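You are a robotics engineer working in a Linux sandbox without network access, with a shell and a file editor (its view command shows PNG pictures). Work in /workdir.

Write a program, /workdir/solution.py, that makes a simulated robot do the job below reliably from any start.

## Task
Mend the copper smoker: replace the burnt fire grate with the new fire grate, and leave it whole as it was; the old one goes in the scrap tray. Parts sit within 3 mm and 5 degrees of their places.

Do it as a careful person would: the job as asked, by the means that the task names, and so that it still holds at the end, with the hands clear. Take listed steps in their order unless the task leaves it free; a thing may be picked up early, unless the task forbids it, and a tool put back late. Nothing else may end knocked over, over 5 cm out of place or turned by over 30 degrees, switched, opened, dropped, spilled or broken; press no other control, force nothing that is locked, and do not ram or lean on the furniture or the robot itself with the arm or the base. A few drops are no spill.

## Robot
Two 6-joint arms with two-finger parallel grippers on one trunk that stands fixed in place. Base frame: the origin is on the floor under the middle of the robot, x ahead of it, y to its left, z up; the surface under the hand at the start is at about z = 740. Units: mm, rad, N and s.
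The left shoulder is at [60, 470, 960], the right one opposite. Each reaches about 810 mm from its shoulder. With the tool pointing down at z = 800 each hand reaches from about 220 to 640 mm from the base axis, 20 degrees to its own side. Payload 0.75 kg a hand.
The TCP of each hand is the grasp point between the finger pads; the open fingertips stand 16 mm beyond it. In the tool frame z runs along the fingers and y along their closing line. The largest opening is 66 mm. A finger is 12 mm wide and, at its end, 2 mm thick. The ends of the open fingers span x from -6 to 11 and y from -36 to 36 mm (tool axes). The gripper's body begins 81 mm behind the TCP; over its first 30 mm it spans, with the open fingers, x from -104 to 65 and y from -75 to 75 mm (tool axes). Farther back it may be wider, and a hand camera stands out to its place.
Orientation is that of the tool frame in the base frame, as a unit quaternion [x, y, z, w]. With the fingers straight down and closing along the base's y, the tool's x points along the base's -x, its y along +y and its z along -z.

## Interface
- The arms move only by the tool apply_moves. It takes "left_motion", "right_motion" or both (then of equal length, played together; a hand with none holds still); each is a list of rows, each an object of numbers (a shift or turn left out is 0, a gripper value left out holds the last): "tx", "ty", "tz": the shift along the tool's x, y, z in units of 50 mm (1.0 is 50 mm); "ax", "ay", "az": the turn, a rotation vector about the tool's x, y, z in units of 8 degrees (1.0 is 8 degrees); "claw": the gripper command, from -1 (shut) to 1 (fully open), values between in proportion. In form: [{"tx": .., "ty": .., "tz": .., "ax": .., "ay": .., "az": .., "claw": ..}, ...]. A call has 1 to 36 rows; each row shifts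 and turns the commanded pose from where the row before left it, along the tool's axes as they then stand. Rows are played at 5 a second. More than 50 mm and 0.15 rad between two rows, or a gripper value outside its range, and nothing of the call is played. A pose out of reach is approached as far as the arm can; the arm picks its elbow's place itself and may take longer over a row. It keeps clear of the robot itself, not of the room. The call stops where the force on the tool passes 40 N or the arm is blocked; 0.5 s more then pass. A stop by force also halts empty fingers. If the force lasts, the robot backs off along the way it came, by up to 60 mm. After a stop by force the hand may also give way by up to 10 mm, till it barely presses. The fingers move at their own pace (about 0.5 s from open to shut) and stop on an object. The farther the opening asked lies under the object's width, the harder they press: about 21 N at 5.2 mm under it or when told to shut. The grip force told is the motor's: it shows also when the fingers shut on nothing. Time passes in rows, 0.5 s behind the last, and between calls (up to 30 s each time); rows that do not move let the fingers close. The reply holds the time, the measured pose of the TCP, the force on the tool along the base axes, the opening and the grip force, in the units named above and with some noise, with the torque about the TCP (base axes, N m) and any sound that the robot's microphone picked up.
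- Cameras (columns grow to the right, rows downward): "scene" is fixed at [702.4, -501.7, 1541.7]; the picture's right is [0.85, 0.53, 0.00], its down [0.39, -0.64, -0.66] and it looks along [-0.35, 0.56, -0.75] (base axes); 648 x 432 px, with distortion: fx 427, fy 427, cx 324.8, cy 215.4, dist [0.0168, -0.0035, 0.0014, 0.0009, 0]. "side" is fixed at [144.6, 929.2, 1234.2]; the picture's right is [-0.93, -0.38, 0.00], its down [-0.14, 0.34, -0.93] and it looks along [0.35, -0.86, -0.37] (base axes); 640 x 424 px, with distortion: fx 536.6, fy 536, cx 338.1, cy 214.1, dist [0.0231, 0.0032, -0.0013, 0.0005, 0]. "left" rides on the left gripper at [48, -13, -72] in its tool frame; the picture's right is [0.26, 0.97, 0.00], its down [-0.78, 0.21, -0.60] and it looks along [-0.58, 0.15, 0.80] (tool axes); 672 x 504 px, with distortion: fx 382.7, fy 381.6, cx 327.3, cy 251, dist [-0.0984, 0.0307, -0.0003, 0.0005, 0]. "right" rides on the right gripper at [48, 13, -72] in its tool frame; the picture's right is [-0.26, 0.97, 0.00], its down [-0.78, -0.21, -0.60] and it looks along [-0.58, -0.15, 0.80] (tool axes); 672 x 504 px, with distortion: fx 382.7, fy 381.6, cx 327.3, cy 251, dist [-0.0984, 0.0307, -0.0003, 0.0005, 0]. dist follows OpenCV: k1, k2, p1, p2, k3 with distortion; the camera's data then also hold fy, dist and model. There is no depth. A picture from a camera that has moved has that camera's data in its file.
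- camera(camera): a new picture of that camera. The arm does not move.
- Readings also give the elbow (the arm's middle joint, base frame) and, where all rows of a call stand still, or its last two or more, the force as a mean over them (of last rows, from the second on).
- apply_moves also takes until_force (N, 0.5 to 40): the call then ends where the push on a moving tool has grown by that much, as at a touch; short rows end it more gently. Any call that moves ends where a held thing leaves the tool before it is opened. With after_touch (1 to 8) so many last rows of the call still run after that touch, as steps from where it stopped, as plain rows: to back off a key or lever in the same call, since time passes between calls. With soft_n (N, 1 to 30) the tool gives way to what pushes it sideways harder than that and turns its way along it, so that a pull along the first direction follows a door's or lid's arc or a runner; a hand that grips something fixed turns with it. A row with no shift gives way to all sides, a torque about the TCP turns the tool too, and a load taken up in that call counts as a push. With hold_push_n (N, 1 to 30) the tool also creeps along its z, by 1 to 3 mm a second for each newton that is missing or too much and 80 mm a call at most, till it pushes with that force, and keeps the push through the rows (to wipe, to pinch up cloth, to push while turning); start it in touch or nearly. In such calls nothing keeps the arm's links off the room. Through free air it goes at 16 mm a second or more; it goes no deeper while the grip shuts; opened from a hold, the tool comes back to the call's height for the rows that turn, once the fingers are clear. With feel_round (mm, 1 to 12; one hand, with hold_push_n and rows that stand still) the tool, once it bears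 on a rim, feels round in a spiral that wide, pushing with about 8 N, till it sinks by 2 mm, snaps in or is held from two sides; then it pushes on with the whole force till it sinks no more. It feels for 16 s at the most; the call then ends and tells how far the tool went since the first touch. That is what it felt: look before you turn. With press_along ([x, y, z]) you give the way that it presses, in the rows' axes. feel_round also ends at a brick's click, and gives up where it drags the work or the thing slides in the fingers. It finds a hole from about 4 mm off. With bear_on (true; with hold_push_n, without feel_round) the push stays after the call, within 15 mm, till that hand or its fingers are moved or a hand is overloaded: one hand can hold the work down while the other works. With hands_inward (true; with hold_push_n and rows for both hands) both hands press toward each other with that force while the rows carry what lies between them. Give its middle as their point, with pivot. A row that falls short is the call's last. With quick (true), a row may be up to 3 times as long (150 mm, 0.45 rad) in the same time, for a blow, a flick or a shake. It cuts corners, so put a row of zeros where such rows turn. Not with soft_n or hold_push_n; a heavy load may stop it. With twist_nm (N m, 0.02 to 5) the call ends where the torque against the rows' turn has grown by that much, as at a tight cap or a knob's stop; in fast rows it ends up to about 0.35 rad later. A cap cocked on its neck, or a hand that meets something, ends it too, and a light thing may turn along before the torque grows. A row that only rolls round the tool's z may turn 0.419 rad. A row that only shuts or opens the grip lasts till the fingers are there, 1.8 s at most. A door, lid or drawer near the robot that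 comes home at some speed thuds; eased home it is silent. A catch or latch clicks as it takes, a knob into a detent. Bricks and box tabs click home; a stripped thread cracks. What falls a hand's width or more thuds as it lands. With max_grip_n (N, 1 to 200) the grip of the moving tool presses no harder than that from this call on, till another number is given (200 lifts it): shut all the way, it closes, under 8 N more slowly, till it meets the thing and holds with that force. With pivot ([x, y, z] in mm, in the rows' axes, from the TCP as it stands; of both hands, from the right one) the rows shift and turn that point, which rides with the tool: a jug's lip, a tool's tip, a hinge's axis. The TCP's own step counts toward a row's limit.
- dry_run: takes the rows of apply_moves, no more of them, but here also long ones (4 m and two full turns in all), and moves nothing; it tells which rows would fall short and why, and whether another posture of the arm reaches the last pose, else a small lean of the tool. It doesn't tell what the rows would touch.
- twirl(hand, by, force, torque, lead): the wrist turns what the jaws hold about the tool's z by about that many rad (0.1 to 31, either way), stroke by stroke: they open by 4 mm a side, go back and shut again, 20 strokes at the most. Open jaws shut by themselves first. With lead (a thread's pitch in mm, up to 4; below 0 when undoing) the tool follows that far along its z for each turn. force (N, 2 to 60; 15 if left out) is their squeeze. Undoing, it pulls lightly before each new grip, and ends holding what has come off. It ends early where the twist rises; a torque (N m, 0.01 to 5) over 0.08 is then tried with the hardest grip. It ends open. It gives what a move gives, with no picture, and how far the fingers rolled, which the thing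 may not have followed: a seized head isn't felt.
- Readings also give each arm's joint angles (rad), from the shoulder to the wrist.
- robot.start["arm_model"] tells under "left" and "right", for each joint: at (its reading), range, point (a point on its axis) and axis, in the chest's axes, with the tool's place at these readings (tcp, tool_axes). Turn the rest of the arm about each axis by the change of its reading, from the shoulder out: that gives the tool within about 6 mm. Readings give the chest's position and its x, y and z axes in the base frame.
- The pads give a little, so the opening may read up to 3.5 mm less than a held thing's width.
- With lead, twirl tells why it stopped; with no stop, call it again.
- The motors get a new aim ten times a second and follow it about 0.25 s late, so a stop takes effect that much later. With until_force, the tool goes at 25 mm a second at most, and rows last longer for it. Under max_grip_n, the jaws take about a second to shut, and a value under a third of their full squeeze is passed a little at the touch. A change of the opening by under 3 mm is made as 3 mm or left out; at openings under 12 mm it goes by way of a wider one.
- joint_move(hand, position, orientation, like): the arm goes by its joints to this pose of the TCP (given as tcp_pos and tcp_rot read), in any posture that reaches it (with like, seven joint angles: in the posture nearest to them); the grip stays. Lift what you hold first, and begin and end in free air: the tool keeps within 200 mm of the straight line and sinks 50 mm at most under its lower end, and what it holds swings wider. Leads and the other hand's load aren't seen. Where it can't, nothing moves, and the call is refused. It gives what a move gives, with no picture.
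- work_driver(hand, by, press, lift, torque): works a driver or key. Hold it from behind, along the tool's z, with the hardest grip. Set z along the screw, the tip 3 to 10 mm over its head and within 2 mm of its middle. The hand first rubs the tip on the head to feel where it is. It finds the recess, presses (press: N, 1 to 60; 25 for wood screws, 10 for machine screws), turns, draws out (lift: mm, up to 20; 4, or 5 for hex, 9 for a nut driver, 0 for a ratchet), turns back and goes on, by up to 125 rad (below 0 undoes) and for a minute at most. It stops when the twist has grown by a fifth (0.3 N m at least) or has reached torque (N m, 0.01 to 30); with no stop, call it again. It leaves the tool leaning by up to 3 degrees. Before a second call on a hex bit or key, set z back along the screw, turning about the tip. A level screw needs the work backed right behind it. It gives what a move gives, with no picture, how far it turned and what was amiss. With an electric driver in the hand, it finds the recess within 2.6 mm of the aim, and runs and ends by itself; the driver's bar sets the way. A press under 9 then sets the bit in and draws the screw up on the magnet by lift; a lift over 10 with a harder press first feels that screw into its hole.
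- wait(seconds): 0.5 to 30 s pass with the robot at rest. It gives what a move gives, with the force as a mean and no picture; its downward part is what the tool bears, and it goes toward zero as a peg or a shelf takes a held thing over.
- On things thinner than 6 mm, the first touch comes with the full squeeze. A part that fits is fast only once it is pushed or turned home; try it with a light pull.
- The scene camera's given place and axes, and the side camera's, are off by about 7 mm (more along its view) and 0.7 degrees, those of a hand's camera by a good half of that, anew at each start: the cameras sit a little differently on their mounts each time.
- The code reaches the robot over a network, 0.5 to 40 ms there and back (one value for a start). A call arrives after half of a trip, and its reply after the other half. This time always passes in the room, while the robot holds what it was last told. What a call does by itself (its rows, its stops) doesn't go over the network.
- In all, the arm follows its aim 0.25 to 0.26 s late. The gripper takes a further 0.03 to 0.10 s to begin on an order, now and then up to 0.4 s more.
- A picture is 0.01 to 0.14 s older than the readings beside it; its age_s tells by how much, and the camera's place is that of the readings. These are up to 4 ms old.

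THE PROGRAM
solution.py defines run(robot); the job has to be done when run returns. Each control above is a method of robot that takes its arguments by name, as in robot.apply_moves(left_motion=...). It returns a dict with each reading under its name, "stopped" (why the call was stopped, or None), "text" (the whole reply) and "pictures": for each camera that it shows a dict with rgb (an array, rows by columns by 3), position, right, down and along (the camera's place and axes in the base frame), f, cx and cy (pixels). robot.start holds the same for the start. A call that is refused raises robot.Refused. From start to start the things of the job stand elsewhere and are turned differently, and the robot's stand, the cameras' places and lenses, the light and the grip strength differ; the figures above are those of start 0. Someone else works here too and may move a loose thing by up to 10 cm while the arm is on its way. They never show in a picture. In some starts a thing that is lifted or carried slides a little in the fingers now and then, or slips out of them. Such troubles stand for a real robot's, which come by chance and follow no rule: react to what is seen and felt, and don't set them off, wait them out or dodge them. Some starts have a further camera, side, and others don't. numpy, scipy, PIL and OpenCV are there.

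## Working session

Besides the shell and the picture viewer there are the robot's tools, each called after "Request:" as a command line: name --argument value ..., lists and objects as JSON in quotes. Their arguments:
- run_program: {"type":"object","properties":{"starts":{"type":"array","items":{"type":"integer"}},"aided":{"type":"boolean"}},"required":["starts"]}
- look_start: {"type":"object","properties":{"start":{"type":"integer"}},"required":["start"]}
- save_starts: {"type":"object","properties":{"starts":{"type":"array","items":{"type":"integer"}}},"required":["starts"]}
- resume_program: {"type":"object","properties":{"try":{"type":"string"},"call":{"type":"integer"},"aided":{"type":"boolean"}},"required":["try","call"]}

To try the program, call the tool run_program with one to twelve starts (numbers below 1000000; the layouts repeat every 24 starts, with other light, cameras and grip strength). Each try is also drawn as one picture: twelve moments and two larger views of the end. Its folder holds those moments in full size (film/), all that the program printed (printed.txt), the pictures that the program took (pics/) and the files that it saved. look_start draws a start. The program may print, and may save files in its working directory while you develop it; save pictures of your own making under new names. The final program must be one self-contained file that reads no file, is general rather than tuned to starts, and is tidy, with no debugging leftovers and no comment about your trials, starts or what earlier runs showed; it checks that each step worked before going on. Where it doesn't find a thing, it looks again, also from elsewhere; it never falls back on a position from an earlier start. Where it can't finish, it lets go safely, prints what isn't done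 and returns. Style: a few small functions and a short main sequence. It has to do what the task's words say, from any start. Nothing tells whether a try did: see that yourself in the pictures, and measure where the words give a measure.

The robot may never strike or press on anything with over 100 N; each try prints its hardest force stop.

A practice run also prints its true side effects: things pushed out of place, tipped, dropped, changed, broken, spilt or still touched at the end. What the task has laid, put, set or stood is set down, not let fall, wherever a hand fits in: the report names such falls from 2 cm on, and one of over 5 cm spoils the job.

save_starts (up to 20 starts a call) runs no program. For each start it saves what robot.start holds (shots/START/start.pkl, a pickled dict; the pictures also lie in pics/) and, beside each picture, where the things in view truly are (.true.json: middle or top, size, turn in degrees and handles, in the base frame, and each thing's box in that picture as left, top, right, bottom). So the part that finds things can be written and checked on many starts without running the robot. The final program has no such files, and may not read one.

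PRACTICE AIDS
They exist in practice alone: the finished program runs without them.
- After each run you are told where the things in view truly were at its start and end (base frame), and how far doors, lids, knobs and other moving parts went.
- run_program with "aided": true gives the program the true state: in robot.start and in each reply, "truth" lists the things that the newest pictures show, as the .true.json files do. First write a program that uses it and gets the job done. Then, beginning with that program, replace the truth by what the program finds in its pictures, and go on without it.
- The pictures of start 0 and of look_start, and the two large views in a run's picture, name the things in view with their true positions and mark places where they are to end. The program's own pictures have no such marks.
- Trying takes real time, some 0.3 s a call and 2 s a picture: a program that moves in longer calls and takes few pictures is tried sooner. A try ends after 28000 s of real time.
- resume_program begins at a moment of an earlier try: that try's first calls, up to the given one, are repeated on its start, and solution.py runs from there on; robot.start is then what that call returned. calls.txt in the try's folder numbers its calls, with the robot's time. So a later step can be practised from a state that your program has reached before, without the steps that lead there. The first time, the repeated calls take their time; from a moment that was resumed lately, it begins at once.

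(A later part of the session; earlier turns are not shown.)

```bash
cd /workdir/dev; cat c_cal.py d_arm.py
```

```text
from itertools import combinations
from scipy.sparse import coo_matrix
from scipy.sparse.csgraph import connected_components
from b_see import *


# ---------------------------------------------------------------- calibration


class Build:
    """How an arm truly is: joint offsets, sag under its weight and the camera's seat."""
    SPREAD = np.r_[np.radians([1, 1.5, 1.5, 3, 3, 3]), [0.3] * 3, np.radians([0.3] * 3), np.radians([1, 1]), 2]

    def __init__(self, chain, mount):
        self.chain, self.seat, self.error = chain, mount, np.zeros(len(self.SPREAD))

    def offsets(self, q, error):
        jacobian = self.chain.forward(q)[1]
        levers = jacobian[2, 1:3] / 500
        return error[:6] + np.r_[0, error[12:14] * levers, 0, 0, 0]

    def tool(self, q, error=None):
        error = self.error if error is None else error
        return shifted(self.chain.forward(q + self.offsets(q, error))[0], UP * error[14])

    def mount(self, error=None):
        return nudged(np.eye(4), (self.error if error is None else error)[6:12]) @ self.seat

    def camera(self, q, error=None):
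        return self.tool(q, error) @ self.mount(error)

    def camera_slopes(self, q):
        here = self.camera(q)
        return np.transpose([gap(self.camera(q, self.error + d), here) / d.sum()
                             for d in np.diag(self.SPREAD * 1e-3)])


def features(view):
    """SIFT features, as directions and codes; faint ones, as on the table, are brought out first."""
    grey = np.log(cv2.GaussianBlur(cv2.cvtColor(view.rgb, cv2.COLOR_RGB2GRAY).astype(np.float32), (0, 0), 0.7) + 10)
    detail = grey - cv2.GaussianBlur(grey, (0, 0), 12)
    image = np.uint8(np.clip(128 + 100 * detail / (cv2.GaussianBlur(detail ** 2, (0, 0), 14) + 4e-4) ** 0.35, 0, 255))
    keys, codes = cv2.SIFT_create(2000, contrastThreshold=0.015, edgeThreshold=12).detectAndCompute(image, np.uint8(view.free))
    return view.flat(np.array([k.pt for k in keys]) - 0.25), np.sqrt(codes / codes.sum(1, keepdims=True))


def matches(a, b, slack):
    """Index pairs of the features that two views share, at most `slack` pixels from where the poses allow."""
    rays_a, rays_b = (np.float32(unit(v.spots @ v.pose[:3, :3].T)) for v in (a, b))
    likeness = a.codes @ b.codes.T * (np.abs(np.float32(unit(np.cross(rays_a, b.eye - a.eye))) @ rays_b.T) < slack / 380)
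    best = likeness.argmax(1)
    second, first = np.sqrt(np.maximum(2 - 2 * np.partition(likeness, -2, axis=1)[:, -2:], 0)).T
    i = np.flatnonzero((first < np.minimum(0.75 * second, 0.42)) & (likeness.argmax(0)[best] == np.arange(len(best))))
    if slack > 5 and len(i) >= 10:
        keep = cv2.findEssentialMat(a.spots[i, :2], b.spots[best[i], :2], np.eye(3), cv2.USAC_FAST, 0.999, 0.002)[1]
        i = i[:0] if keep is None else i[keep[:, 0] > 0]
    return [(k, best[k]) for k in i] if len(i) >= 10 else []


def landmarks(views, own, cross):
    """Points seen in several views: their places, and for each sighting the view, point and direction.

    `own` is the slack between views of one arm, `cross` that between the arms."""
    first = np.cumsum([0] + [len(v.spots) for v in views])
    links = np.array([(first[i] + m, first[j] + n) for (i, a), (j, b) in combinations(enumerate(views), 2)
                      if a.build is b.build or cross for m, n in matches(a, b, own if a.build is b.build else cross)])
    label = connected_components(coo_matrix((np.ones(len(links)), links.T), (first[-1],) * 2), directed=False)[1]
    seen_by = np.repeat(np.arange(len(views)), np.diff(first))
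    spots = np.vstack([v.spots for v in views])
    poses = np.array([v.pose for v in views])
    rays = unit(np.einsum("nij,nj->ni", poses[seen_by, :3, :3], spots))
    places, sightings = [], []
    for track in np.flatnonzero(np.bincount(label) >= 3):
        k = np.flatnonzero(label == track)
        k = k[np.unique(seen_by[k], return_index=True)[1]]
        eyes = poses[seen_by[k], :3, 3]
        across = np.eye(3) - rays[k, :, None] * rays[k, None, :]
        if len(k) < 3 or np.linalg.eigvalsh(across.mean(0))[0] < 0.003:
            continue
        place = np.linalg.solve(across.sum(0), np.einsum("nij,nj->i", across, eyes))
        slack = own if len({views[n].build for n in seen_by[k]}) == 1 else cross
        if place[2] > TABLE - 80 and np.linalg.norm(unit(place - eyes) - rays[k], axis=1).max() < slack / 380:
            sightings += [(seen_by[n], len(places), *spots[n, :2]) for n in k]
            places.append(place)
    sightings = np.array(sightings)
    return np.array(places), sightings[:, 0].astype(int), sightings[:, 1].astype(int), sightings[:, 2:]


def on_table(places):
    """Which landmarks lie in the widest level plane near the table's height."""
    near = np.abs(places[:, 2] - TABLE) < 20
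    area = near / (np.linalg.norm(places[:, None] - places, axis=2) < 40).sum(1)
    a, b, c = places[np.random.default_rng(0).choice(len(places), (3, 3000), p=area / area.sum())]
    normals = unit(np.cross(b - a, c - a))
    inside = np.abs(normals @ places.T - (normals * a).sum(1)[:, None]) < 1.5
    return inside[np.argmax(inside @ area * (np.abs(normals[:, 2]) > 0.9995))] & near


def adjust(views, builds, own, cross):
    """Bundle adjustment of the arms' errors on the landmarks, which it returns."""
    places, by, of, seen = landmarks(views, own, cross)
    n, size = len(views), len(Build.SPREAD)
    play = np.zeros((n, 6))
    spread = np.r_[np.tile(Build.SPREAD, len(builds)), np.tile([0.4] * 3 + [0.001] * 3, n)]
    flush = np.zeros(len(places), bool)
    for sweep in range(24):
        if sweep in (0, 3, 8):
            chain = np.zeros((6 * n, len(spread)))
            chain[:, size * len(builds):] = np.eye(6 * n)
            for i, view in enumerate(views):
                k = builds.index(view.build) * size
                chain[6 * i:6 * i + 6, k:k + size] = view.build.camera_slopes(view.q)
        if sweep in (12, 16, 20):
            flush = on_table(places)
        poses = np.array([nudged(v.build.camera(v.q), p) for v, p in zip(views, play)])
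        reach, axes = places[of] - poses[by, :3, 3], poses[by, :3, :3]
        local = np.einsum("ni,nij->nj", reach, axes)
        miss = (local[:, :2] / local[:, 2:] - seen) * 380
        weight = 1 / np.sqrt(1 + (miss ** 2).sum(1) / max(0.4, min(max(own, cross) / 2, 15) * 0.75 ** sweep) ** 2) / 0.4
        slope = np.concatenate([np.tile(np.eye(2), (len(of), 1, 1)), -local[:, :2, None] / local[:, 2:, None]], 2)
        d_place = slope @ axes.transpose(0, 2, 1) * (380 * weight / local[:, 2])[:, None, None]
        d_pose = np.zeros((len(of), 2, n, 6))
        d_pose[np.arange(len(of)), :, by] = np.concatenate([-d_place, np.cross(d_place, reach[:, None])], 2)
        d_pose, error = d_pose.reshape(len(of), 2, -1), miss * weight[:, None]
        alone, mixed, pull = np.tile(np.eye(3) * 1e-5, (len(places), 1, 1)), np.zeros((len(places), 3, 6 * n)), np.zeros_like(places)
        np.add.at(alone, of, d_place.transpose(0, 2, 1) @ d_place)
        np.add.at(mixed, of, d_place.transpose(0, 2, 1) @ d_pose)
        np.add.at(pull, of, np.einsum("nij,ni->nj", d_place, error))
        alone[flush, 2, 2] += 2
        pull[flush, 2] += 2 * (places[flush, 2] - TABLE)
        follow, drift = np.linalg.solve(alone, mixed), np.linalg.solve(alone, pull[..., None])[..., 0]
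        d_pose, mixed = d_pose.reshape(-1, 6 * n), mixed.reshape(-1, 6 * n)
        stiffness = d_pose.T @ d_pose - mixed.T @ follow.reshape(-1, 6 * n)
        force = d_pose.T @ error.ravel() - mixed.T @ drift.ravel()
        state = np.r_[np.concatenate([b.error for b in builds]), play.ravel()]
        step = -np.linalg.solve(chain.T @ stiffness @ chain + np.diag(spread ** -2.0), chain.T @ force + state / spread ** 2)
        for k, build in enumerate(builds):
            build.error = build.error + step[k * size:(k + 1) * size]
        play += step[size * len(builds):].reshape(n, 6)
        places -= drift + follow @ (chain @ step)
    for view, p in zip(views, play):
        view.pose = nudged(view.build.camera(view.q), p)
    adjust.info = (len(places), flush.sum(), (flush & (places[:, 1] > 300)).sum(), sum((by[of == k] < 12).any() and (by[of == k] >= 12).any() for k in range(len(places))), np.degrees([b.error[0] for b in builds]).round(2))  #dbg
    return places


def calibrate(views, builds):
    """Learns the arms' errors from their views: each arm by itself, then both together. Returns the landmarks."""
    for view in views:
        view.spots, view.codes = features(view)
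    for own, cross in ((60, 0), (2.5, 35), (2, 2.5)):
        places = adjust(views, builds, own, cross)
        print(adjust.info, end=' ')  #dbg
    return places
from c_cal import *


# ---------------------------------------------------------------- arms

LOG = []  #dbg
STRETCHED = 0.42
WRIST = (0, 0, -200)


class Trouble(Exception):
    """A step that did not work."""


def between(a, b, share):
    return nudged(a, gap(b, a) * share)


class Friction:
    """How far each joint trails its aim when it runs either way; learnt as the arm moves."""

    def __init__(self):
        self.state = np.radians([[0, 0.22], [-1.0, 0.9], [-0.22, 0.4], [0, 0.18], [0, 0.35], [0, 0.25]])
        self.cover = np.array([np.diag(np.square([w, w]) * 0.2) for w in self.state[:, 1]])

    @property
    def band(self):
        return self.state[:, 0] + np.array([[-1], [1]]) * self.state[:, 1]

    def learn(self, lag, way, travel):
        for j, (_, width) in enumerate(self.state):
            self.cover[j] += np.diag([0.06, 0.02]) * width ** 2 * (0.1 + travel)
            if way[j]:
                row = np.array([1, way[j]])
                gain = self.cover[j] @ row / (row @ self.cover[j] @ row + 0.0015 ** 2)
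                self.state[j] += gain * np.clip(lag[j] - row @ self.state[j], -0.01, 0.01)
                self.cover[j] -= np.outer(gain, row @ self.cover[j])
        self.state[:, 1] = np.maximum(self.state[:, 1], 0.001)


class Arm:
    """One arm, moved in true coordinates. It tracks the joint angles last commanded, `aim`.

    `load` is the thing that it carries, and `hold` that thing's pose in the tool's axes."""
    load, hold, heard = None, None, ""

    def __init__(self, robot, side):
        self.robot, self.side, self.sign = robot, side, 1 if side == "left" else -1
        start = robot.start
        self.chain = Chain(start["arm_model"][side], frame(start["chest position"], np.transpose(start["chest axes"])))
        self.note(start)
        self.mount = np.linalg.inv(self.reading) @ camera_pose(start["pictures"][side])
        self.build, self.friction = Build(self.chain, self.mount), Friction()
        self.anchor()

    def note(self, reply):
        self.reply = reply
        q = np.array(reply[self.side + "_joint angles"])[JOINTS]
        self.reading = frame(reply[self.side + "_tcp_pos"], self.chain.forward(q)[0][:3, :3])
        exact = self.chain.inverse(self.reading, q)
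        self.q = q if exact is None else exact
        self.width = reply[self.side + "_gripper_width"]
        self.force = np.array(reply.get(self.side + "_mean force") or reply[self.side + "_ft_force"])  #dbg
        self.heard += str(reply.get("heard") or "")
        if self.load:
            self.load.pose = self.pose @ self.hold

    @property
    def pose(self):
        return self.build.tool(self.q)

    def anchor(self):
        """Commands a known pose, so that rows can be counted from it. Needs free air."""
        self.aim = self.q + self.friction.state[:, 0]
        pose = self.chain.forward(self.aim)[0]
        self.note(self.robot.joint_move(hand=self.side, position=pose[:3, 3].tolist(), like=np.insert(self.aim, 2, 0).tolist(),
                                        orientation=Rotation.from_matrix(pose[:3, :3]).as_quat().tolist()))

    def joints_for(self, pose, near=None, bend=STRETCHED):
        """The readings at which the tool truly has this pose; None if it is out of reach."""
        if np.linalg.norm(carry(pose, WRIST) - self.chain.shoulder) > 620:
            return None
        q = self.q if near is None else near
        true = self.chain.inverse(shifted(pose, -UP * self.build.error[14]), q)
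        if true is None:
            return None
        q = true - self.build.offsets(true, self.build.error)
        inside = (q > self.chain.range[:, 0] + 0.06).all() and (q < self.chain.range[:, 1] - 0.06).all()
        return q if inside and q[2] > bend and q[4] > 0.15 else None

    def reaches(self, pose):
        return self.joints_for(pose, np.array([-self.sign * self.bearing(pose[:3, 3]), 0.4, 1.4, 0, 1.2, 0])) is not None

    def play(self, aims, claw=None, rest=1, **options):
        """Sends joint aims as rows."""
        aims = list(aims) + [aims[-1]] * rest
        q0 = self.q  #dbg
        for first in range(0, len(aims), 36):
            poses = [self.chain.forward(q)[0] for q in [self.aim] + aims[first:first + 36]]
            steps = [np.linalg.inv(a) @ b for a, b in zip(poses, poses[1:])]
            rows = [dict(zip(("tx", "ty", "tz", "ax", "ay", "az"),
                             np.r_[s[:3, 3] / 50, np.degrees(turn_of(s[:3, :3])) / 8].round(6).tolist())) for s in steps]
            if claw is not None:
                rows[0]["claw"] = float(claw)
            self.note(self.robot.apply_moves(**{self.side + "_motion": rows}, **options))
            if self.reply["stopped"]:
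                self.aim = self.nearest(poses)
                raise Trouble(f"the {self.side} arm was stopped: {self.reply['stopped']}")
            self.aim = aims[first:first + 36][-1]
        LOG.append((self.side, q0, np.array(aims), self.q, self.force, self.width, self.friction.band, self.reply[self.side + '_ft_torque']))  #dbg

    def nearest(self, poses):
        """The aim after a stop: the place on the rows' line that the tool had got to."""
        line = [between(a, b, s) for a, b in zip(poses, poses[1:]) for s in np.linspace(0, 1, 11)]
        q = self.chain.inverse(min(line, key=lambda p: np.linalg.norm(p[:3, 3] - self.reading[:3, 3])), self.q)
        return self.q if q is None else q

    def route(self, poses, step):
        """Joint aims along straight lines through the poses, led by what friction holds back, and each joint's last way."""
        aims, q, lag, here, band = [], self.q, self.aim - self.q, self.pose, self.friction.band
        run = np.zeros(6)
        for pose in poses:
            way = gap(pose, here)
            count = int(max(np.linalg.norm(way[:3]) / step, np.linalg.norm(way[3:]) / 0.08) * 1.3) + 1
            even = np.arange(1, count + 1) / count
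            for share in even - 0.3 * np.sin(2 * np.pi * even) / (2 * np.pi):
                ahead = self.joints_for(between(here, pose, share), q, min(0.3, self.q[2] - 0.05))
                if ahead is None:
                    raise Trouble(f"the {self.side} arm cannot reach {pose[:3, 3].round()}")
                lag = np.clip(lag + 10 * (ahead - q), *band)
                run = np.where(run * (ahead - q) > 0, run, 0) + ahead - q
                aims.append(ahead + lag)
                q = ahead
            here = pose
        return aims, np.sign(run) * (np.abs(run) > 0.008)

    def go(self, *poses, step=25, free=True, **options):
        before = self.q
        aims, way = self.route(poses, step)
        self.play(aims, **options)
        if free:
            self.friction.learn(self.aim - self.q, way, np.abs(self.q - before)[1:3].sum())

    def settle(self, pose, point=(0, 0, 0), within=0.8, tries=8):
        """Creeps till a point that rides with the tool is where this pose puts it."""
        goal = self.joints_for(pose)
        for _ in range(tries):
            miss = carry(pose, point) - carry(self.pose, point)
            if np.linalg.norm(miss * [1, 1, 0.5]) < within:
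                break
            short, lag, band = goal - self.q, self.aim - self.q, self.friction.band
            edge = np.where(short > 0, np.maximum(band[1] - 0.001, lag), np.minimum(band[0] + 0.001, lag))
            self.play([np.where(np.abs(short) > 0.001, goal + edge, self.aim)])
        return np.linalg.norm((carry(pose, point) - carry(self.pose, point))[:2])

    def grip(self, width, **options):
        self.play([self.aim], claw=np.clip(width / 33 - 1, -1, 1), rest=3, **options)

    def look(self):
        picture = self.robot.camera(camera=self.side)["pictures"][self.side]
        return self.view_of(picture, self.q, self.width)

    def view_of(self, picture, near, width):
        q = self.chain.inverse(camera_pose(picture) @ np.linalg.inv(self.mount), near)
        q = near if q is None else q
        view = View(picture, self.build.camera(q))
        view.build, view.q, view.tool = self.build, q, self.build.tool(q)
        finger_shadow(view, view.tool, width)
        return view

    def bearing(self, point):
        x, y = np.asarray(point)[:2] - self.chain.shoulder[:2]
        return np.arctan2(y, x)

    def around(self, reach, bearing, height, heading=0, lean=0, roll=0):
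        """A pose given from the shoulder, in mm and degrees; bearing and heading count toward the other arm."""
        bearing, heading, lean, roll = np.radians([-self.sign * bearing, -self.sign * (bearing + heading), lean, self.sign * roll])
        place = self.chain.shoulder[:2] + reach * np.array([np.cos(bearing), np.sin(bearing)])
        return frame([*place, height], hand_axes(heading, lean) @ turn([roll, 0, 0]))

    def retire(self):
        self.go(self.around(300, 12, 1090))


SURVEY = [(290, -8, 1075, -15, -22, 0), (370, 4, 1060, 15, -2, 8), (330, 22, 1070, -35, -16, 0), (370, 30, 1050, 45, -14, 14),
          (320, 50, 1080, -30, -22, -10), (420, 55, 1045, -50, -6, 12), (400, 62, 1040, 5, -20, -14), (470, 45, 1060, 30, 0, 0),
          (440, 35, 1050, -25, -8, 0), (300, 40, 1045, 15, -4, 10), (390, 22, 1090, 75, -8, -12), (310, 45, 1130, -5, -18, 0)]


def survey(arms):
    """Looks over the table with both hands and learns from the pictures how the arms truly are."""
    views = []
    for arm, other in (arms, arms[::-1]):
        other.retire()
        shots = []
        for place in SURVEY:
            arm.go(arm.around(*place), step=30, rest=2)
            shots.append((arm.robot.camera(camera=arm.side)["pictures"][arm.side], arm.q, arm.reading))
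        mounts = np.array([np.linalg.inv(reading) @ camera_pose(picture) for picture, _, reading in shots]).mean(0)
        arm.mount = frame(mounts[:3, 3], mounts[:3, :3])
        arm.build.seat, share = camera_seat([picture for picture, _, _ in shots], arm.mount)
        views += [arm.view_of(picture, q, arm.width) for picture, q, _ in shots]
    return views, calibrate(views, [arm.build for arm in arms])
```

```bash
cd /workdir/dev; cat e_part.py f_table.py
```

```text
from collections import namedtuple
from d_arm import *


# ---------------------------------------------------------------- round parts

PAD = np.array([4.0, 0.0, 8.0])
Grip = namedtuple("Grip", "height aside opening width squeeze")


class Thing:
    """Something round about its own z, which starts at its foot.

    `outline` runs round its wall as (radius, height); `rings` are the circles that show as edges.
    With `copper`, the picture is redder outside a ring, or inside if its radius is negative.
    `seat` is its foot's height over the smoker's; on the way there it meets something at each of its `gates`."""

    def __init__(self, name, outline, rings, seat=0, gates=(), grip=None, copper=False):
        self.name, self.outline, self.rings = name, np.array(outline, float), np.array(rings, float)
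        self.seat, self.gates, self.grip, self.copper = seat, gates, grip, copper
        self.radius, self.height = self.outline.max(0)
        self.pose = None

    @property
    def place(self):
        return self.pose[:3, 3]

    def hides(self, points, eye):
        """Which of these points its wall hides from the eye; all in its own axes."""
        (r0, z0), (r1, z1) = self.outline[:-1].T, self.outline[1:].T
        z1 = np.where(z1 == z0, z0 - 0.05, z1)
        slope, ray = (r1 - r0) / (z1 - z0), eye - points
        wall, rise = r0 + slope * (points[:, 2:] - z0), slope * ray[:, 2:]
        a = (ray[:, :2] ** 2).sum(1, keepdims=True) - rise ** 2
        b = (ray[:, :2] * points[:, :2]).sum(1, keepdims=True) - rise * wall
        spare = b * b - a * ((points[:, :2] ** 2).sum(1, keepdims=True) - wall ** 2)
        t = (np.array([-1, 1])[:, None, None] * np.sqrt(np.abs(spare)) - b) / (a + 1e-12)
        along = (points[:, 2:] + t * ray[:, 2:] - z0) / (z1 - z0)
        far = t * np.linalg.norm(ray, axis=1, keepdims=True) > 1.0
        return ((spare > 0) & far & (t < 1) & (along >= 0) & (along <= 1)).any((0, 2))

    def edges(self, pose, eye, others=(), pitch=3.0):
        """Points and tangents, in its own axes, of the rings and side lines that the eye sees when it has this pose."""
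        own = carry(np.linalg.inv(pose), eye)
        points, tangents, clear = [], [], []
        for r, z in self.rings:
            angle = np.linspace(0, 2 * np.pi, int((abs(r) * 3 + 50) / pitch), endpoint=False)
            out = np.c_[np.cos(angle), np.sin(angle), 0 * angle]
            points.append(out * r + UP * z), tangents.append(np.cross(UP, out)), clear.append(0 * out)
        for (r0, z0), (r1, z1) in zip(self.outline, self.outline[1:]):
            cosine = (r0 + (own[2] - z0) * (r1 - r0) / max(z1 - z0, 1e-6)) / np.hypot(*own[:2])
            if z1 - z0 > 8 and abs(cosine) < 1 and not self.copper:
                for angle in np.arctan2(own[1], own[0]) + np.arccos(cosine) * np.array([-1, 1]):
                    out = np.array([np.cos(angle), np.sin(angle), 0])
                    line = np.linspace(out * r0 + UP * z0, out * r1 + UP * z1, int((z1 - z0) / pitch / 1.5) + 3)[1:-1]
                    points.append(line), tangents.append(0 * line + unit(out * (r1 - r0) + UP * (z1 - z0))), clear.append(0 * line + out * 0.3)
        points, tangents = np.vstack(points), np.vstack(tangents)
        hidden = self.hides(points + np.vstack(clear), own)
        for other in others:
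            riding = level(other.place, self.place) < 30
            into = np.linalg.inv(shifted(other.pose, (pose[:3, 3] - self.place) * [1, 1, 0] * riding))
            hidden |= other.hides(carry(into @ pose, points), carry(into, eye))
        return points[~hidden], tangents[~hidden]

    def fit(self, views, start, spread, others=(), pivot=0):
        """The pose near `start` that matches the pictures best, and the share of its edges that they show."""
        def pose_of(state):
            return start @ tipped(state[:3], np.r_[state[3:], 0], pivot)

        state, _, share = fit_edges(views, lambda v, s: (*self.edges(pose_of(s), v.eye, others), pose_of), np.zeros(5), spread, (4, 3, 2), self.copper)
        return pose_of(state), share

    def likeness(self, views, pose, shifts, step, others=()):
        """How well the pictures show it at each of these shifts from the pose, which lie `step` apart."""
        shown, seen = np.zeros(len(shifts)), np.zeros(len(shifts))
        tiles = np.unique(np.round(shifts / 70), axis=0, return_inverse=True)[1].ravel()
        for tile in range(tiles.max() + 1):
            k = tiles == tile
            middle = shifts[k].mean(0)
            for view in views:
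                if not sample(view.free, view.pixels(carry(pose, self.rings[:, 1:] * UP) + middle + np.array([[[0, 0, 0]], [[40, 0, 0]], [[-40, 0, 0]], [[0, 40, 0]], [[0, -40, 0]]]))).any():
                    continue
                points, tangents = self.edges(shifted(pose, middle), view.eye, others, 3 + step)
                if len(points):
                    points = carry(pose, points)
                    scale = view.focal[0] / np.linalg.norm(points + middle - view.eye, axis=1).mean()
                    blur = 1.5 ** np.clip(np.round(np.log(0.45 * step * scale) / np.log(1.5)), 0, 4)
                    evidence, free = view.evidence(points + shifts[k, None], tangents @ pose[:3, :3].T, blur, self.copper)
                    shown[k] += evidence.sum(1)
                    seen[k] += free.sum(1)
        return shown / (seen + 0.25 * seen.max() + 1)

    def search_near(self, views, pose, reach, others=()):
        """Looks for it within a few millimetres of this pose. Returns the best pose and its share."""
        near = grid(np.arange(-reach, reach + 0.1), np.arange(-reach, reach + 0.1), [0])
        starts = [np.zeros(3), *peaks(near, self.likeness(views, pose, near, 1, others), 1.5, 3)]
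        return best(self.fit(views, shifted(pose, start), [2, 2, 0.7, 0.003, 0.003], others) for start in starts)

    def search(self, views, pose, reach, others=()):
        """The same, within a wide `reach` (x, y) of this pose."""
        shifts = grid(np.arange(-reach[0], reach[0] + 1, 4), np.arange(-reach[1], reach[1] + 1, 4), [0])
        starts = peaks(shifts, self.likeness(views, pose, shifts, 4, others), 12, 5)
        return best(self.search_near(views, shifted(pose, start), 6, others) for start in starts)

    def search_in_hand(self, view, pose, others=()):
        """Its pose between the fingers, where it may have slid or swung from this one, and the share of its edges shown."""
        shifts = grid(np.arange(-9, 9.1, 1.5), [0], np.arange(-12, 6.1, 1.5)) @ pose[:3, :3].T
        swings = [pose @ tipped(0, [0, pitch, 0], self.grip.height) for pitch in np.arange(-0.16, 0.161, 0.02)]
        scores = np.array([self.likeness([view], swing, shifts, 1.5, others) for swing in swings])
        swing, shift = np.unravel_index(scores.argmax(), scores.shape)
        stayed, slid = (self.fit([view], start, [1.5, 1, 1.5, 0.015, 0.015], others, self.grip.height)
                        for start in (pose, shifted(swings[swing], shifts[shift])))
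        return slid if slid[1] > stayed[1] + 0.03 else stayed


def peaks(shifts, scores, apart, count):
    """The best few shifts that lie well apart."""
    shifts, found = shifts[np.argsort(-scores)], []
    while len(shifts) and len(found) < count:
        found.append(shifts[0])
        shifts = shifts[level(shifts, shifts[0]) > apart]
    return found


def best(fits):
    return max(fits, key=lambda fit: fit[1])


def tipped(shift, tilt, pivot):
    """A shift, and a tilt about the point of z at this height."""
    return frame(shift + UP * pivot - turn(tilt) @ UP * pivot, turn(tilt))


def make_things():
    """The smoker's body, the burnt grate, the new one, and what stands on a grate from the inside out."""
    grate = ([(39.1, 17.5), (39.1, 19.5), (2.9, 19.5), (2.9, 120), (6.8, 124), (6.8, 135.6), (3.9, 140), (0, 140)],
             [(39.1, 19.5), (6.8, 124), (6.8, 135.6), (3.9, 140)], 4, (120, 102.5), Grip(130, 0, 32, 12.5, 200))
    return [
        Thing("smoker's body", [(51, 0), (51, 4), (42.2, 4), (42.2, 93), (51, 93), (51, 95.7), (42.2, 95.7), (42.2, 103), (45.9, 103),
                                (45.9, 107.5), (42.2, 107.5), (42.2, 120), (40.3, 120), (40.3, 4), (0, 4)],
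              [(40.3, 120), (-45.9, 107.5)], copper=True),
        Thing("burnt grate", *grate),
        Thing("new grate", *grate),
        Thing("liner", [(37.8, 0), (37.8, 112), (36, 112), (36, 0)], [(37.8, 0), (37.8, 112), (36, 112), (36, 0)],
              24, (144, 120), Grip(106, 37, 20, 1.5, 15)),
        Thing("fuel cartridge", [(27.8, 0), (27.8, 130), (9.7, 130), (9.7, 0)],
              [(27.8, 0)] + [(r, 130) for r in (27.8, 25.4, 23.7, 13.5, 11.8, 9.7)], 24, (144,), Grip(123, 0, 66, 53, 10)),
        Thing("spark screen", [(31.9, 0), (31.9, 12), (6.9, 12), (6.9, 25.6), (5, 28), (0, 28)],
              [(31.9, 0), (31.9, 12), (6.9, 12), (6.9, 25.6), (5, 28)], 144, (154,), Grip(23, 0, 32, 12.5, 200)),
        Thing("funnel top", [(45.3, 0), (45.3, 50), (12.5, 89.6), (12.5, 114), (10.3, 114), (10.3, 89.6)],
              [(45.3, 0), (45.3, 50), (12.5, 89.6), (12.5, 114), (10.3, 114)], 108, (172, 120), Grip(102, 0, 46, 23.8, 200))]
from e_part import *


# ---------------------------------------------------------------- the table

CELL = 4
CELLS = np.stack(np.meshgrid(np.arange(100, 860, CELL), np.arange(-700, 800, CELL), indexing="ij"), -1)


def from_above(view, height):
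    """The picture laid on the level plane at this height, and which of its cells it shows."""
    points = np.concatenate([CELLS, np.full(CELLS.shape[:2] + (1,), height)], -1)
    pixels, rays = view.pixels(points), unit(points - view.eye)
    seen = (sample(view.free, pixels) > 0.99) & (rays @ view.pose[:3, 2] > 0.6) & (rays[..., 2] < -0.45)
    return sample(cv2.GaussianBlur(view.rgb, (0, 0), 1.5), pixels), seen


def bare_table(views):
    """For each cell, how far it is to the nearest one that is not bare table."""
    votes, count = np.zeros(CELLS.shape[:2]), np.zeros(CELLS.shape[:2])
    for view in views:
        colour, seen = from_above(view, TABLE)
        shade = np.log(cv2.medianBlur(colour, 5) + 5.0)
        usual = shade[seen & (shade[..., 1] >= np.median(shade[seen][:, 1]))]
        shade -= np.median(usual, axis=0)
        votes += seen & (np.ptp(shade, axis=2) < 0.1) & (np.abs(shade[..., 1]) < 0.3)
        count += seen
    return cv2.distanceTransform(np.uint8(votes > 0.3 * count), cv2.DIST_L2, 5) * CELL


def find_tray(views):
    """The middle of the red tray's floor, its turn, and how much of it was seen to be red."""
    votes, count = np.zeros(CELLS.shape[:2], np.float32), np.zeros(CELLS.shape[:2], np.float32)
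    for view in views:
        colour, seen = from_above(view, TABLE + 25)
        red, green, blue = np.moveaxis(colour.astype(float), -1, 0)
        votes += seen * np.where((red > 1.25 * green + 3) & (green - blue < 0.2 * (red - green)), 1, -1)
        count += seen
    votes /= np.maximum(count, 1)
    square = np.stack(np.meshgrid(*[np.arange(-30, 31) * CELL] * 2, indexing="ij"), -1)
    best = (-np.inf,)
    for angle in np.radians(np.arange(0, 180, 5)):
        inside = np.float32((np.abs(square @ turn(UP * angle)[:2, :2]) < [95, 65]).all(-1))
        score = cv2.GaussianBlur(cv2.filter2D(votes, -1, inside / inside.sum()), (0, 0), 1)
        best = max(best, (score.max(), angle, *CELLS.reshape(-1, 2)[score.argmax()]))
    return frame([*best[2:], TABLE + 4], turn(UP * best[1])), best[0]
```

```bash
cd /workdir/dev; cat g_plan.py h_job.py dv.py
```

```text
from itertools import product
from f_table import *


# ---------------------------------------------------------------- planning

MARGIN = 15
HOVER = 34
LEANS = np.radians([0, 6, 12, 18, 24, 30, 36, 42, 48, 54, 60])
STEEP = 4
BELLOWS = (120, 135)
LOW, HIGH = 45, 165
STAND = (130, 0, -120)


def hand_hull(arm):
    """Points on the gripper's body, its camera and the roots of its fingers, in the tool's axes."""
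    fingers = np.array([(15, 48, -14), (-18, 38, -34), (25, 78, -52), (-26, 78, -52)])
    camera = [54, -13 * arm.sign, -80] + 24 * unit(grid([0, 1], [-1, 0, 1], [0, 1]))
    return np.vstack([grid(np.linspace(-104, 65, 6), np.linspace(-75, 75, 6), [-81]), camera, fingers, fingers * [1, -1, 1]])


def grip_pose(arm, thing, place, heading, lean):
    """The tool's pose when it grips the thing that stands at this place."""
    return frame(place + UP * thing.grip.height, hand_axes(heading, lean)) @ frame(-PAD - [0, thing.grip.aside * arm.sign, 0])


class Bench:
    """What is known of the table and of what stands on it."""

    def __init__(self, arms, views, landmarks):
        self.arms, self.things = arms, make_things()
        self.body, self.old, self.new, *self.layers = self.things
        self.bare, (self.tray, red) = bare_table(views), find_tray(views)
        top, anywhere = self.layers[-1], frame([460, 50, TABLE])
        self.new.pose, new_share = self.new.search(views[::2], anywhere, (260, 400))
        top.pose, top_share = top.search(views[::2], shifted(anywhere, UP * top.seat), (260, 400))
        for thing in (self.body, self.old, *self.layers):
            thing.pose = frame([*top.place[:2], TABLE + thing.seat])
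        marks = landmarks[landmarks[:, 2] > TABLE + 15]
        marks = marks[(np.linalg.norm(marks[:, None] - marks, axis=2) < 30).sum(1) > 3]
        self.marks = marks[(level(marks, top.place) > 135) & (level(marks, self.new.place) > 55) & (level(marks, self.tray[:3, 3]) > 125)]
        self.complete = min(new_share, top_share, red) > 0.5

    def near(self, thing):
        """The other things that may hide it."""
        return [t for t in self.things if t is not thing and level(t.place, thing.place) < 200]

    def stack(self):
        return [t for t in self.things if self.in_smoker(t.place) and t not in [arm.load for arm in self.arms]]

    def where(self, thing):
        """Says where a thing stands properly: in the smoker, in the tray or on the table."""
        if thing.pose[2, 2] < np.cos(0.06):
            return None
        if self.in_smoker(thing.place):
            off = thing.place - self.body.place - UP * thing.seat
            return "smoker" if np.linalg.norm(off * [1, 1, 0.8]) < 2.2 else None
        if (np.abs(carry(np.linalg.inv(self.tray), thing.place)) < [75, 45, 5]).all():
            return "tray"
        return "table" if thing.place[2] < TABLE + 4 else None

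    def posts(self, but=None):
        """All obstacles as upright cylinders (x, y, radius, top), except a carried thing."""
        posts = [(*self.body.place[:2], BELLOWS[0], TABLE + BELLOWS[1]), (*self.tray[:2, 3], 115, TABLE + 35)]
        for thing in self.things:
            if thing is not but:
                slack = 0 if thing.pose[2, 2] > 0.99 else thing.radius
                posts += [(*p[:2], r, p[2] + slack) for r, p in zip(thing.outline[:, 0], carry(thing.pose, thing.outline[:, 1:] * UP))]
        return np.vstack([posts, np.c_[self.marks[:, :2], np.full(len(self.marks), 12), self.marks[:, 2] + 15]])

    def in_smoker(self, place):
        return level(place, self.body.place) < 30

    def heading(self, arm, thing, place, lean, lift=LOW):
        """A heading with which the arm can grip the thing at this place and lift its foot that high; None if there is none."""
        posts = self.posts(thing)
        posts = posts[level(posts, place) > 45]
        lift = thing.gates[0] + MARGIN if self.in_smoker(place) else lift
        for heading in arm.bearing(place) + np.radians([0, 25, -25, 50, -50]):
            pose = grip_pose(arm, thing, place, heading, lean)
            if clearance(arm, carry(pose, hand_hull(arm)), posts) > 10 and all(
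                    arm.reaches(shifted(pose, UP * up)) for up in (-10, TABLE + lift - place[2])):
                return heading
        return None

    def lean(self, arm, thing, source, lift, goal=None):
        """The least lean that serves the arm at both places; None if there is none."""
        ends = [(source, lift)] if goal is None else [(goal, HIGH), (source, lift)]
        leans = LEANS[:STEEP] if lift == HIGH or any(self.in_smoker(place) for place, _ in ends) else LEANS
        return next((lean for lean in leans if all(self.heading(arm, thing, p, lean, up) is not None for p, up in ends)), None)

    def spots(self, thing, arms):
        """Bare places where the thing can stand, the handiest for these arms first."""
        cells, room = CELLS[::5, ::5].reshape(-1, 2), self.bare[::5, ::5].ravel()
        posts = self.posts(thing)
        gaps = level(cells[:, None], posts) - posts[:, 2]
        room = np.minimum(room, gaps[:, 2:].min(1)) - thing.radius
        ease = np.minimum(np.minimum(room, gaps[:, 0] + 15 - thing.radius), 55)
        away = np.array([level(cells, arm.chain.shoulder) for arm in arms])
        cost = 0.3 * level(cells, thing.place) + 1.6 * np.maximum(away, 330).max(0) - 3 * ease
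        fit = np.flatnonzero((room > 15) & (away.min(0) > 250) & (away.max(0) < 650))
        return [np.r_[cells[k], TABLE] for k in fit[np.argsort(cost[fit])]]

    def goals(self, thing, target):
        if target == "smoker":
            return [self.body.place + UP * thing.seat]
        return [carry(self.tray, [along, 0, 0]) for along in (0, -25, 25)] if target == "tray" else []

    def plan(self, thing, target):
        """Which arm carries the thing next, with what lean, and where to: the target, or a spot on the way."""
        goals = self.goals(thing, target)
        arms = sorted(self.arms, key=lambda arm: level(arm.chain.shoulder, thing.place))
        for lift in (HIGH, LOW):
            able = [arm for arm in arms if self.lean(arm, thing, thing.place, lift) is not None]
            for arm, goal in product(able, goals):
                lean = self.lean(arm, thing, thing.place, lift, goal)
                if lean is not None and lean < LEANS[STEEP]:
                    return arm, lean, goal
            for arm in able:
                second = min(self.arms, key=lambda a: level(a.chain.shoulder, goals[0])) if goals else arm
                for spot in self.spots(thing, (arm, second))[:150]:
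                    lean = self.lean(arm, thing, thing.place, lift, spot)
                    if lean is not None and (not goals or self.lean(second, thing, spot, HIGH, goals[0]) is not None):
                        return arm, lean, spot
        raise Trouble(f"no arm can carry the {thing.name} to the {target}")


def clearance(arm, points, posts):
    """How far these points keep from the posts and from the robot's own stand."""
    stand = (points - arm.chain.shoulder - STAND)[:, ::2].max(1)
    return min(np.maximum(level(points[:, None], posts) - posts[:, 2], points[:, 2:] - posts[:, 3]).min(), stand.min())


def room_for(bench, arm, *poses):
    """The least clearance of the hand and its load on straight lines through these poses."""
    if arm.load:
        angle = np.arange(12) * np.pi / 6
        ends = carry(arm.hold, np.c_[np.cos(angle), np.sin(angle), 0 * angle] * arm.load.radius)
    else:
        ends = grid([4], [-36, -12, 12, 36], [16])
    points, posts = np.vstack([hand_hull(arm), ends]), bench.posts(arm.load)
    line = [between(a, b, s) for a, b in zip(poses, poses[1:]) for s in np.linspace(0, 1, int(np.linalg.norm(gap(a, b)[:3]) / 15) + 3)]
    return min(min(clearance(arm, p, posts), p[:, 2].min() - TABLE) for p in (carry(pose, points) for pose in line or poses))


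def drawn_in(arm, pose):
    """The pose, drawn toward the shoulder as far as is needed to reach it."""
    inward = unit((arm.chain.shoulder - pose[:3, 3]) * [1, 1, 0])
    return next((p for p in (shifted(pose, inward * d) for d in (*range(0, 300, 15), -30, -60)) if arm.reaches(p)), None)


def freed(bench, arm, pose):
    """The nearest pose, higher or closer, that is in reach and clear of everything."""
    for up in range(0, 300, 15):
        near = drawn_in(arm, shifted(pose, UP * up))
        if near is not None and room_for(bench, arm, near) > MARGIN:
            return near
    raise Trouble(f"the {arm.side} hand has no room near {pose[:3, 3].round()}")


def travel(bench, arm, goal, **options):
    """Goes up, over and down to the goal, as low as the obstacles allow."""
    start = arm.pose
    first, last = (min(MARGIN, room_for(bench, arm, pose) - 1) for pose in (start, goal))
    if level(start[:3, 3], goal[:3, 3]) < 130 and room_for(bench, arm, start, goal) > max(min(first, last), 3):
        return arm.go(goal, **options)
    for height in np.arange(max(start[2, 3], goal[2, 3]), 1160, 15):
        up, over = (drawn_in(arm, shifted(pose, UP * (height - pose[2, 3]))) for pose in (start, goal))
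        if up is not None and over is not None and all(room_for(bench, arm, a, b) > need for a, b, need in
                                                       ((up, over, MARGIN), (start, up, first), (over, goal, last))):
            return arm.go(up, over, goal, **options)
    raise Trouble(f"the {arm.side} arm has no way to {goal[:3, 3].round()}")
from g_plan import *
from dv import say  #dbg


# ---------------------------------------------------------------- finding things again

SURE = 0.45
VIEWPOINTS = [(20, 0, 75), (120, 0, 150), (60, 90, 130), (60, -90, 130)]


def upright(pose):
    return frame(pose[:3, 3])


def recognise(bench, thing, views):
    """Updates where the thing stands, along with what it stands in. Says whether the pictures show it."""
    stack = bench.stack() if thing in bench.stack() else [thing]
    lead = max(stack, key=lambda t: t.place[2] + t.height - 100 * (t in (bench.old, bench.new)))
    pose, share = lead.search_near(views, upright(lead.pose), 6, bench.near(lead))
    if share < SURE + 0.1:
        pose, share = max((pose, share), lead.search(views, upright(lead.pose), (120, 120), bench.near(lead)), key=lambda f: f[1])
    say('rec', lead, pose, share, views=views, others=bench.near(lead))  #dbg
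    if share < SURE:
        return False
    shift = (pose[:3, 3] - lead.place) * [1, 1, 0]
    for part in stack:
        if part is lead:
            part.pose = pose
        elif np.linalg.norm(shift) > 2.5:
            part.pose = shifted(part.pose, shift)
    for part in [t for t in stack if t in (bench.body, thing) and t is not lead]:
        pose, share = part.search_near(views, upright(part.pose), 2, bench.near(part))
        say(' +', part, pose, share, views=views, others=bench.near(part))  #dbg
        if share > 0.3:
            part.pose = pose
    return True


def viewpoint(arm, point, back, aside, up):
    heading = arm.bearing(point)
    return frame(point + turn(UP * heading) @ [-back, aside, up], hand_axes(heading))


def locate(bench, arm, thing):
    """Looks at the thing with the empty hand, from further places if need be. Returns the pictures."""
    views = []
    for offset in VIEWPOINTS:
        travel(bench, arm, freed(bench, arm, viewpoint(arm, thing.place + UP * thing.height, *offset)), claw=1, rest=2)
        views.append(arm.look())
        if recognise(bench, thing, views):
            return views
    raise Trouble(f"the {thing.name} is not to be seen")


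def check_hold(bench, arm):
    """Sees how the load lies in the fingers now. Returns the picture."""
    view, thing = arm.look(), arm.load
    pose, share = thing.search_in_hand(view, view.tool @ arm.hold, bench.near(thing))
    say('hold', thing, pose, share, view.tool @ arm.hold, arm, [view], bench.near(thing))  #dbg
    if share > 0.3:
        arm.hold = np.linalg.inv(view.tool) @ pose
        thing.pose = arm.pose @ arm.hold
    return view


# ---------------------------------------------------------------- taking and putting

STIFFNESS = np.array([50, 130, 200, 10, 40, 10]) * 1000.0


def take(bench, arm, thing, lean):
    """Grips the thing and lifts it clear. Returns False if it has moved, so that a new plan is needed."""
    expected = thing.place
    views = locate(bench, arm, thing)
    heading = bench.heading(arm, thing, thing.place, lean)
    if heading is None or level(thing.place, expected) > 15:
        return False
    expected = thing.place
    travel(bench, arm, shifted(grip_pose(arm, thing, thing.place, heading, lean), UP * HOVER), step=15, rest=2)
    if not recognise(bench, thing, views[-1:] + [arm.look()]) or level(thing.place, expected) > 5:
        return False
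    pose = grip_pose(arm, thing, thing.place, heading, lean)
    arm.grip(thing.grip.opening)
    arm.go(shifted(pose, UP * 20), pose, step=6)
    arm.settle(pose, PAD)
    arm.hold = np.linalg.inv(arm.pose) @ frame(thing.place, turn(UP * heading))
    arm.grip(0, max_grip_n=thing.grip.squeeze)
    say('grip', thing, arm.pose @ arm.hold, arm.width, thing.pose, arm)  #dbg
    if abs(arm.width - thing.grip.width) > 3:
        raise Trouble(f"the fingers missed the {thing.name}")
    lift = thing.gates[0] + MARGIN - thing.seat if bench.in_smoker(thing.place) else LOW
    arm.load = thing
    arm.go(shifted(pose, UP * 20), step=3, free=False)
    check_hold(bench, arm)
    arm.go(shifted(pose, UP * lift), step=7)
    say('lift', thing, arm.load.pose, arm.width, None, arm)  #dbg
    return True


def hand_for(arm, place, height, heading):
    """The tool's pose that holds the load upright with its foot over the place, at this height."""
    return frame([*place[:2], height], turn(UP * heading)) @ np.linalg.inv(arm.hold)


def lower(arm, place, heights, heading):
    """Lets the load down to each height in turn. Says whether it sank freely."""
    for height in heights:
        far = arm.load.place[2] - height > 20
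        arm.go(hand_for(arm, place, height, heading), step=7 if far else 2.5, free=False)
        say('low', arm.load, arm.load.pose, arm.width, frame([*place[:2], height]), arm)  #dbg
        if arm.load.place[2] > max(height, place[2]) + 4:
            return False
    return True


def clicked(arm):
    return "snap" in arm.heard or "click" in arm.heard


def press_home(arm, place, heading):
    """Pushes the load straight down, harder and harder, till it clicks."""
    for force in range(2, 23, 2):
        if clicked(arm):
            return True
        q = arm.joints_for(hand_for(arm, place, arm.load.place[2], heading))
        push = arm.chain.forward(q)[1][2] * -force / STIFFNESS
        arm.play([q + np.where(push > 0, *arm.friction.band[::-1]) + push], rest=2)
        say(f'press{force}', arm.load, arm.load.pose, arm.width, frame(place), arm)  #dbg
    return clicked(arm)


def let_go(arm):
    thing, arm.load = arm.load, None
    arm.go(arm.pose, free=False)
    arm.grip(thing.grip.opening)
    arm.go(shifted(arm.pose, UP * HOVER), step=7, free=False)


def set_down(bench, arm, place, lean):
    thing = arm.load
    heading = bench.heading(arm, thing, place, lean, HIGH)
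    travel(bench, arm, hand_for(arm, place, place[2] + LOW, heading), step=18)
    for _ in range(3):
        check_hold(bench, arm)
        if lower(arm, place, place[2] + np.array([8, -0.5]), heading):
            return let_go(arm)
        arm.go(shifted(arm.pose, UP * 12), step=4, free=False)
    raise Trouble(f"the {thing.name} does not come down")


def insert(bench, arm, lean):
    thing, body = arm.load, bench.body
    heading = bench.heading(arm, thing, body.place, lean)
    above = hand_for(arm, body.place, TABLE + thing.gates[0] + MARGIN + 5, heading)
    aside = arm.sign * (1 if thing.grip.aside else -1)
    travel(bench, arm, freed(bench, arm, shifted(above, turn(UP * heading) @ [-40, -105 * aside, 0])), step=18, rest=2)
    views = [check_hold(bench, arm)]
    if not recognise(bench, body, views):
        raise Trouble("the smoker is not to be seen")
    travel(bench, arm, hand_for(arm, body.place, TABLE + thing.gates[0] + MARGIN, heading), step=12)
    for attempt in range(4):
        check_hold(bench, arm)
        place, arm.heard = body.place + UP * thing.seat, ""
        for gate in body.place[2] + np.array(thing.gates):
            arm.go(hand_for(arm, place, gate + 6, heading), step=4)
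            arm.settle(hand_for(arm, place, gate + 6, heading), arm.hold[:3, 3], 0.6)
            if not lower(arm, place, [gate + 1, gate - 8], heading):
                break
        else:
            if press_home(arm, place, heading) if thing is bench.layers[-1] else lower(arm, place, place[2] + np.array([6, -0.5]), heading):
                return let_go(arm)
        arm.go(hand_for(arm, place, TABLE + thing.gates[0] + 10, heading), step=5, free=False)
    raise Trouble(f"the {thing.name} does not go in")


def bring(bench, thing, target):
    for _ in range(6):
        if bench.where(thing) == target:
            return
        arm, lean, place = bench.plan(thing, target)
        say(f'PLAN {arm.side} {np.degrees(lean):.0f} {place.round()}', thing)  #dbg
        for other in bench.arms:
            if other is not arm:
                rest(bench, other)
        if take(bench, arm, thing, lean):
            if bench.in_smoker(place):
                insert(bench, arm, lean)
            else:
                set_down(bench, arm, place, lean)
            locate(bench, arm, thing)
            say('TRUTH', thing, arm=arm)  #dbg
    raise Trouble(f"the {thing.name} did not get to the {target}")


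def rest(bench, arm):
    home = arm.around(300, 12, 1090)
    if level(arm.pose[:3, 3], home[:3, 3]) > 20:
        travel(bench, arm, home)
"""dev harness: counting/logging robot proxy, checkpoints"""
import pickle, os, time, sys
import numpy as np
np.set_printoptions(suppress=True,linewidth=200,precision=2)
class Proxy:
    def __init__(s,robot,n=0):
        s.r=robot; s.n=n; s.start=robot.start; s.Refused=robot.Refused; s.truth={}; s.upd(robot.start); s.last=None
    def upd(s,r):
        for t in r.get('truth') or []:
            if 'centre' in t: s.truth[t['name']]=t
    def __getattr__(s,name):
        f=getattr(s.r,name)
        def g(**k):
            r=f(**k)
            if name!='dry_run': s.n+=1
            s.upd(r); s.last=r
            extra={a:b for a,b in r.items() if not a.startswith(('left','right','chest','text','clock','pictures','truth','stopped','taken'))}
            if r.get('stopped') or extra or 'short' in r['text']: print('  !!',s.n,r.get('stopped'),extra,[l for l in r['text'].split('\n') if 'short' in l])
            return r
        return g
class P(pickle.Pickler):
    def persistent_id(s,o): return 'robot' if isinstance(o,Proxy) else None
def dump(o,path):
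    import b_see
    b_see.View.__getstate__=lambda v:{**v.__dict__,'slopes':{},'free':v.free.astype(np.uint8),'codes':None}
    with open(path,'wb') as f: P(f).dump(o)
def load(path,robot=None):
    import b_see
    def st(v,d): v.__dict__.update(d); v.free=v.free.astype(np.float32)
    b_see.View.__setstate__=st
    with open(path,'rb') as f:
        u=pickle.Unpickler(f); u.persistent_load=lambda i:robot; return u.load()
def checkpoint(robot,state):
    dump((robot.n,robot.truth,state),f'ck{robot.n}.pkl'); print('CHECKPOINT',os.getcwd(),robot.n)
def resume(robot,path):
    robot=Proxy(robot); robot.n,robot.truth,state=load(path,robot); return robot,state
def st(arm,tag='',goal=None):
    from a_kin import gap,turn_of
    p=arm.pose
    print(arm.robot.n,tag,arm.side,p[:3,3].round(1),'' if goal is None else gap(p,goal)*[1,1,1,57.3,57.3,57.3],'F',arm.force,'w',arm.width,arm.reply[arm.side+'_grasp_force'],'t',arm.reply['clock'])
NAMES={'bur':'burnt fire grate','new':'new fire grate','lin':'fire liner','fue':'fuel cartridge','spa':'spark screen','fun':'smoker funnel top','smo':'copper smoker'}
LINES=[]
def true_foot(robot,key):
    t=[v for k,v in robot.truth.items() if NAMES[key].split()[-1] in k and (key not in('bur','new') or key in k) and (key!='smo' or 'copper' in k)]
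    if not t: return None
    t=t[0]; c=np.array(t['centre'],float); c[2]=t['foot_top_z'][0]
    if key=='smo': a=np.radians(t['yaw']); c[:2]-=33.5*np.array([np.cos(a),np.sin(a)])
    return c,t['tilt']
FITS=[]
def say(tag,thing,pose=None,share=None,ref=None,arm=None,views=None,others=()):
    import copy
    if views: FITS.append((tag,copy.copy(thing),pose,share,list(views),[copy.copy(o) for o in others],len(LINES)+1))
    k=thing.name[:3]; s=f'{tag} {k}'
    f=lambda v:' '.join(f'{x:.1f}' for x in v)
    if pose is not None:
        ref=thing.pose if ref is None else ref
        s+=f' @{f(pose[:3,3])} d({f(pose[:3,3]-ref[:3,3])}) t({f(np.degrees(pose[:2,2]))}) {share:.2f}'
    if arm is not None:
        s+=f' F({f(arm.force)}) n{arm.robot.n} {arm.heard}'
        if tag in('TRUTH','lift') and hasattr(arm.robot,'truth'): s+=f' true {true_foot(arm.robot,k)} body {true_foot(arm.robot,"smo")}'
    LINES.append(s)
    with open('log.txt','a') as o: o.write(s+'\n')
```

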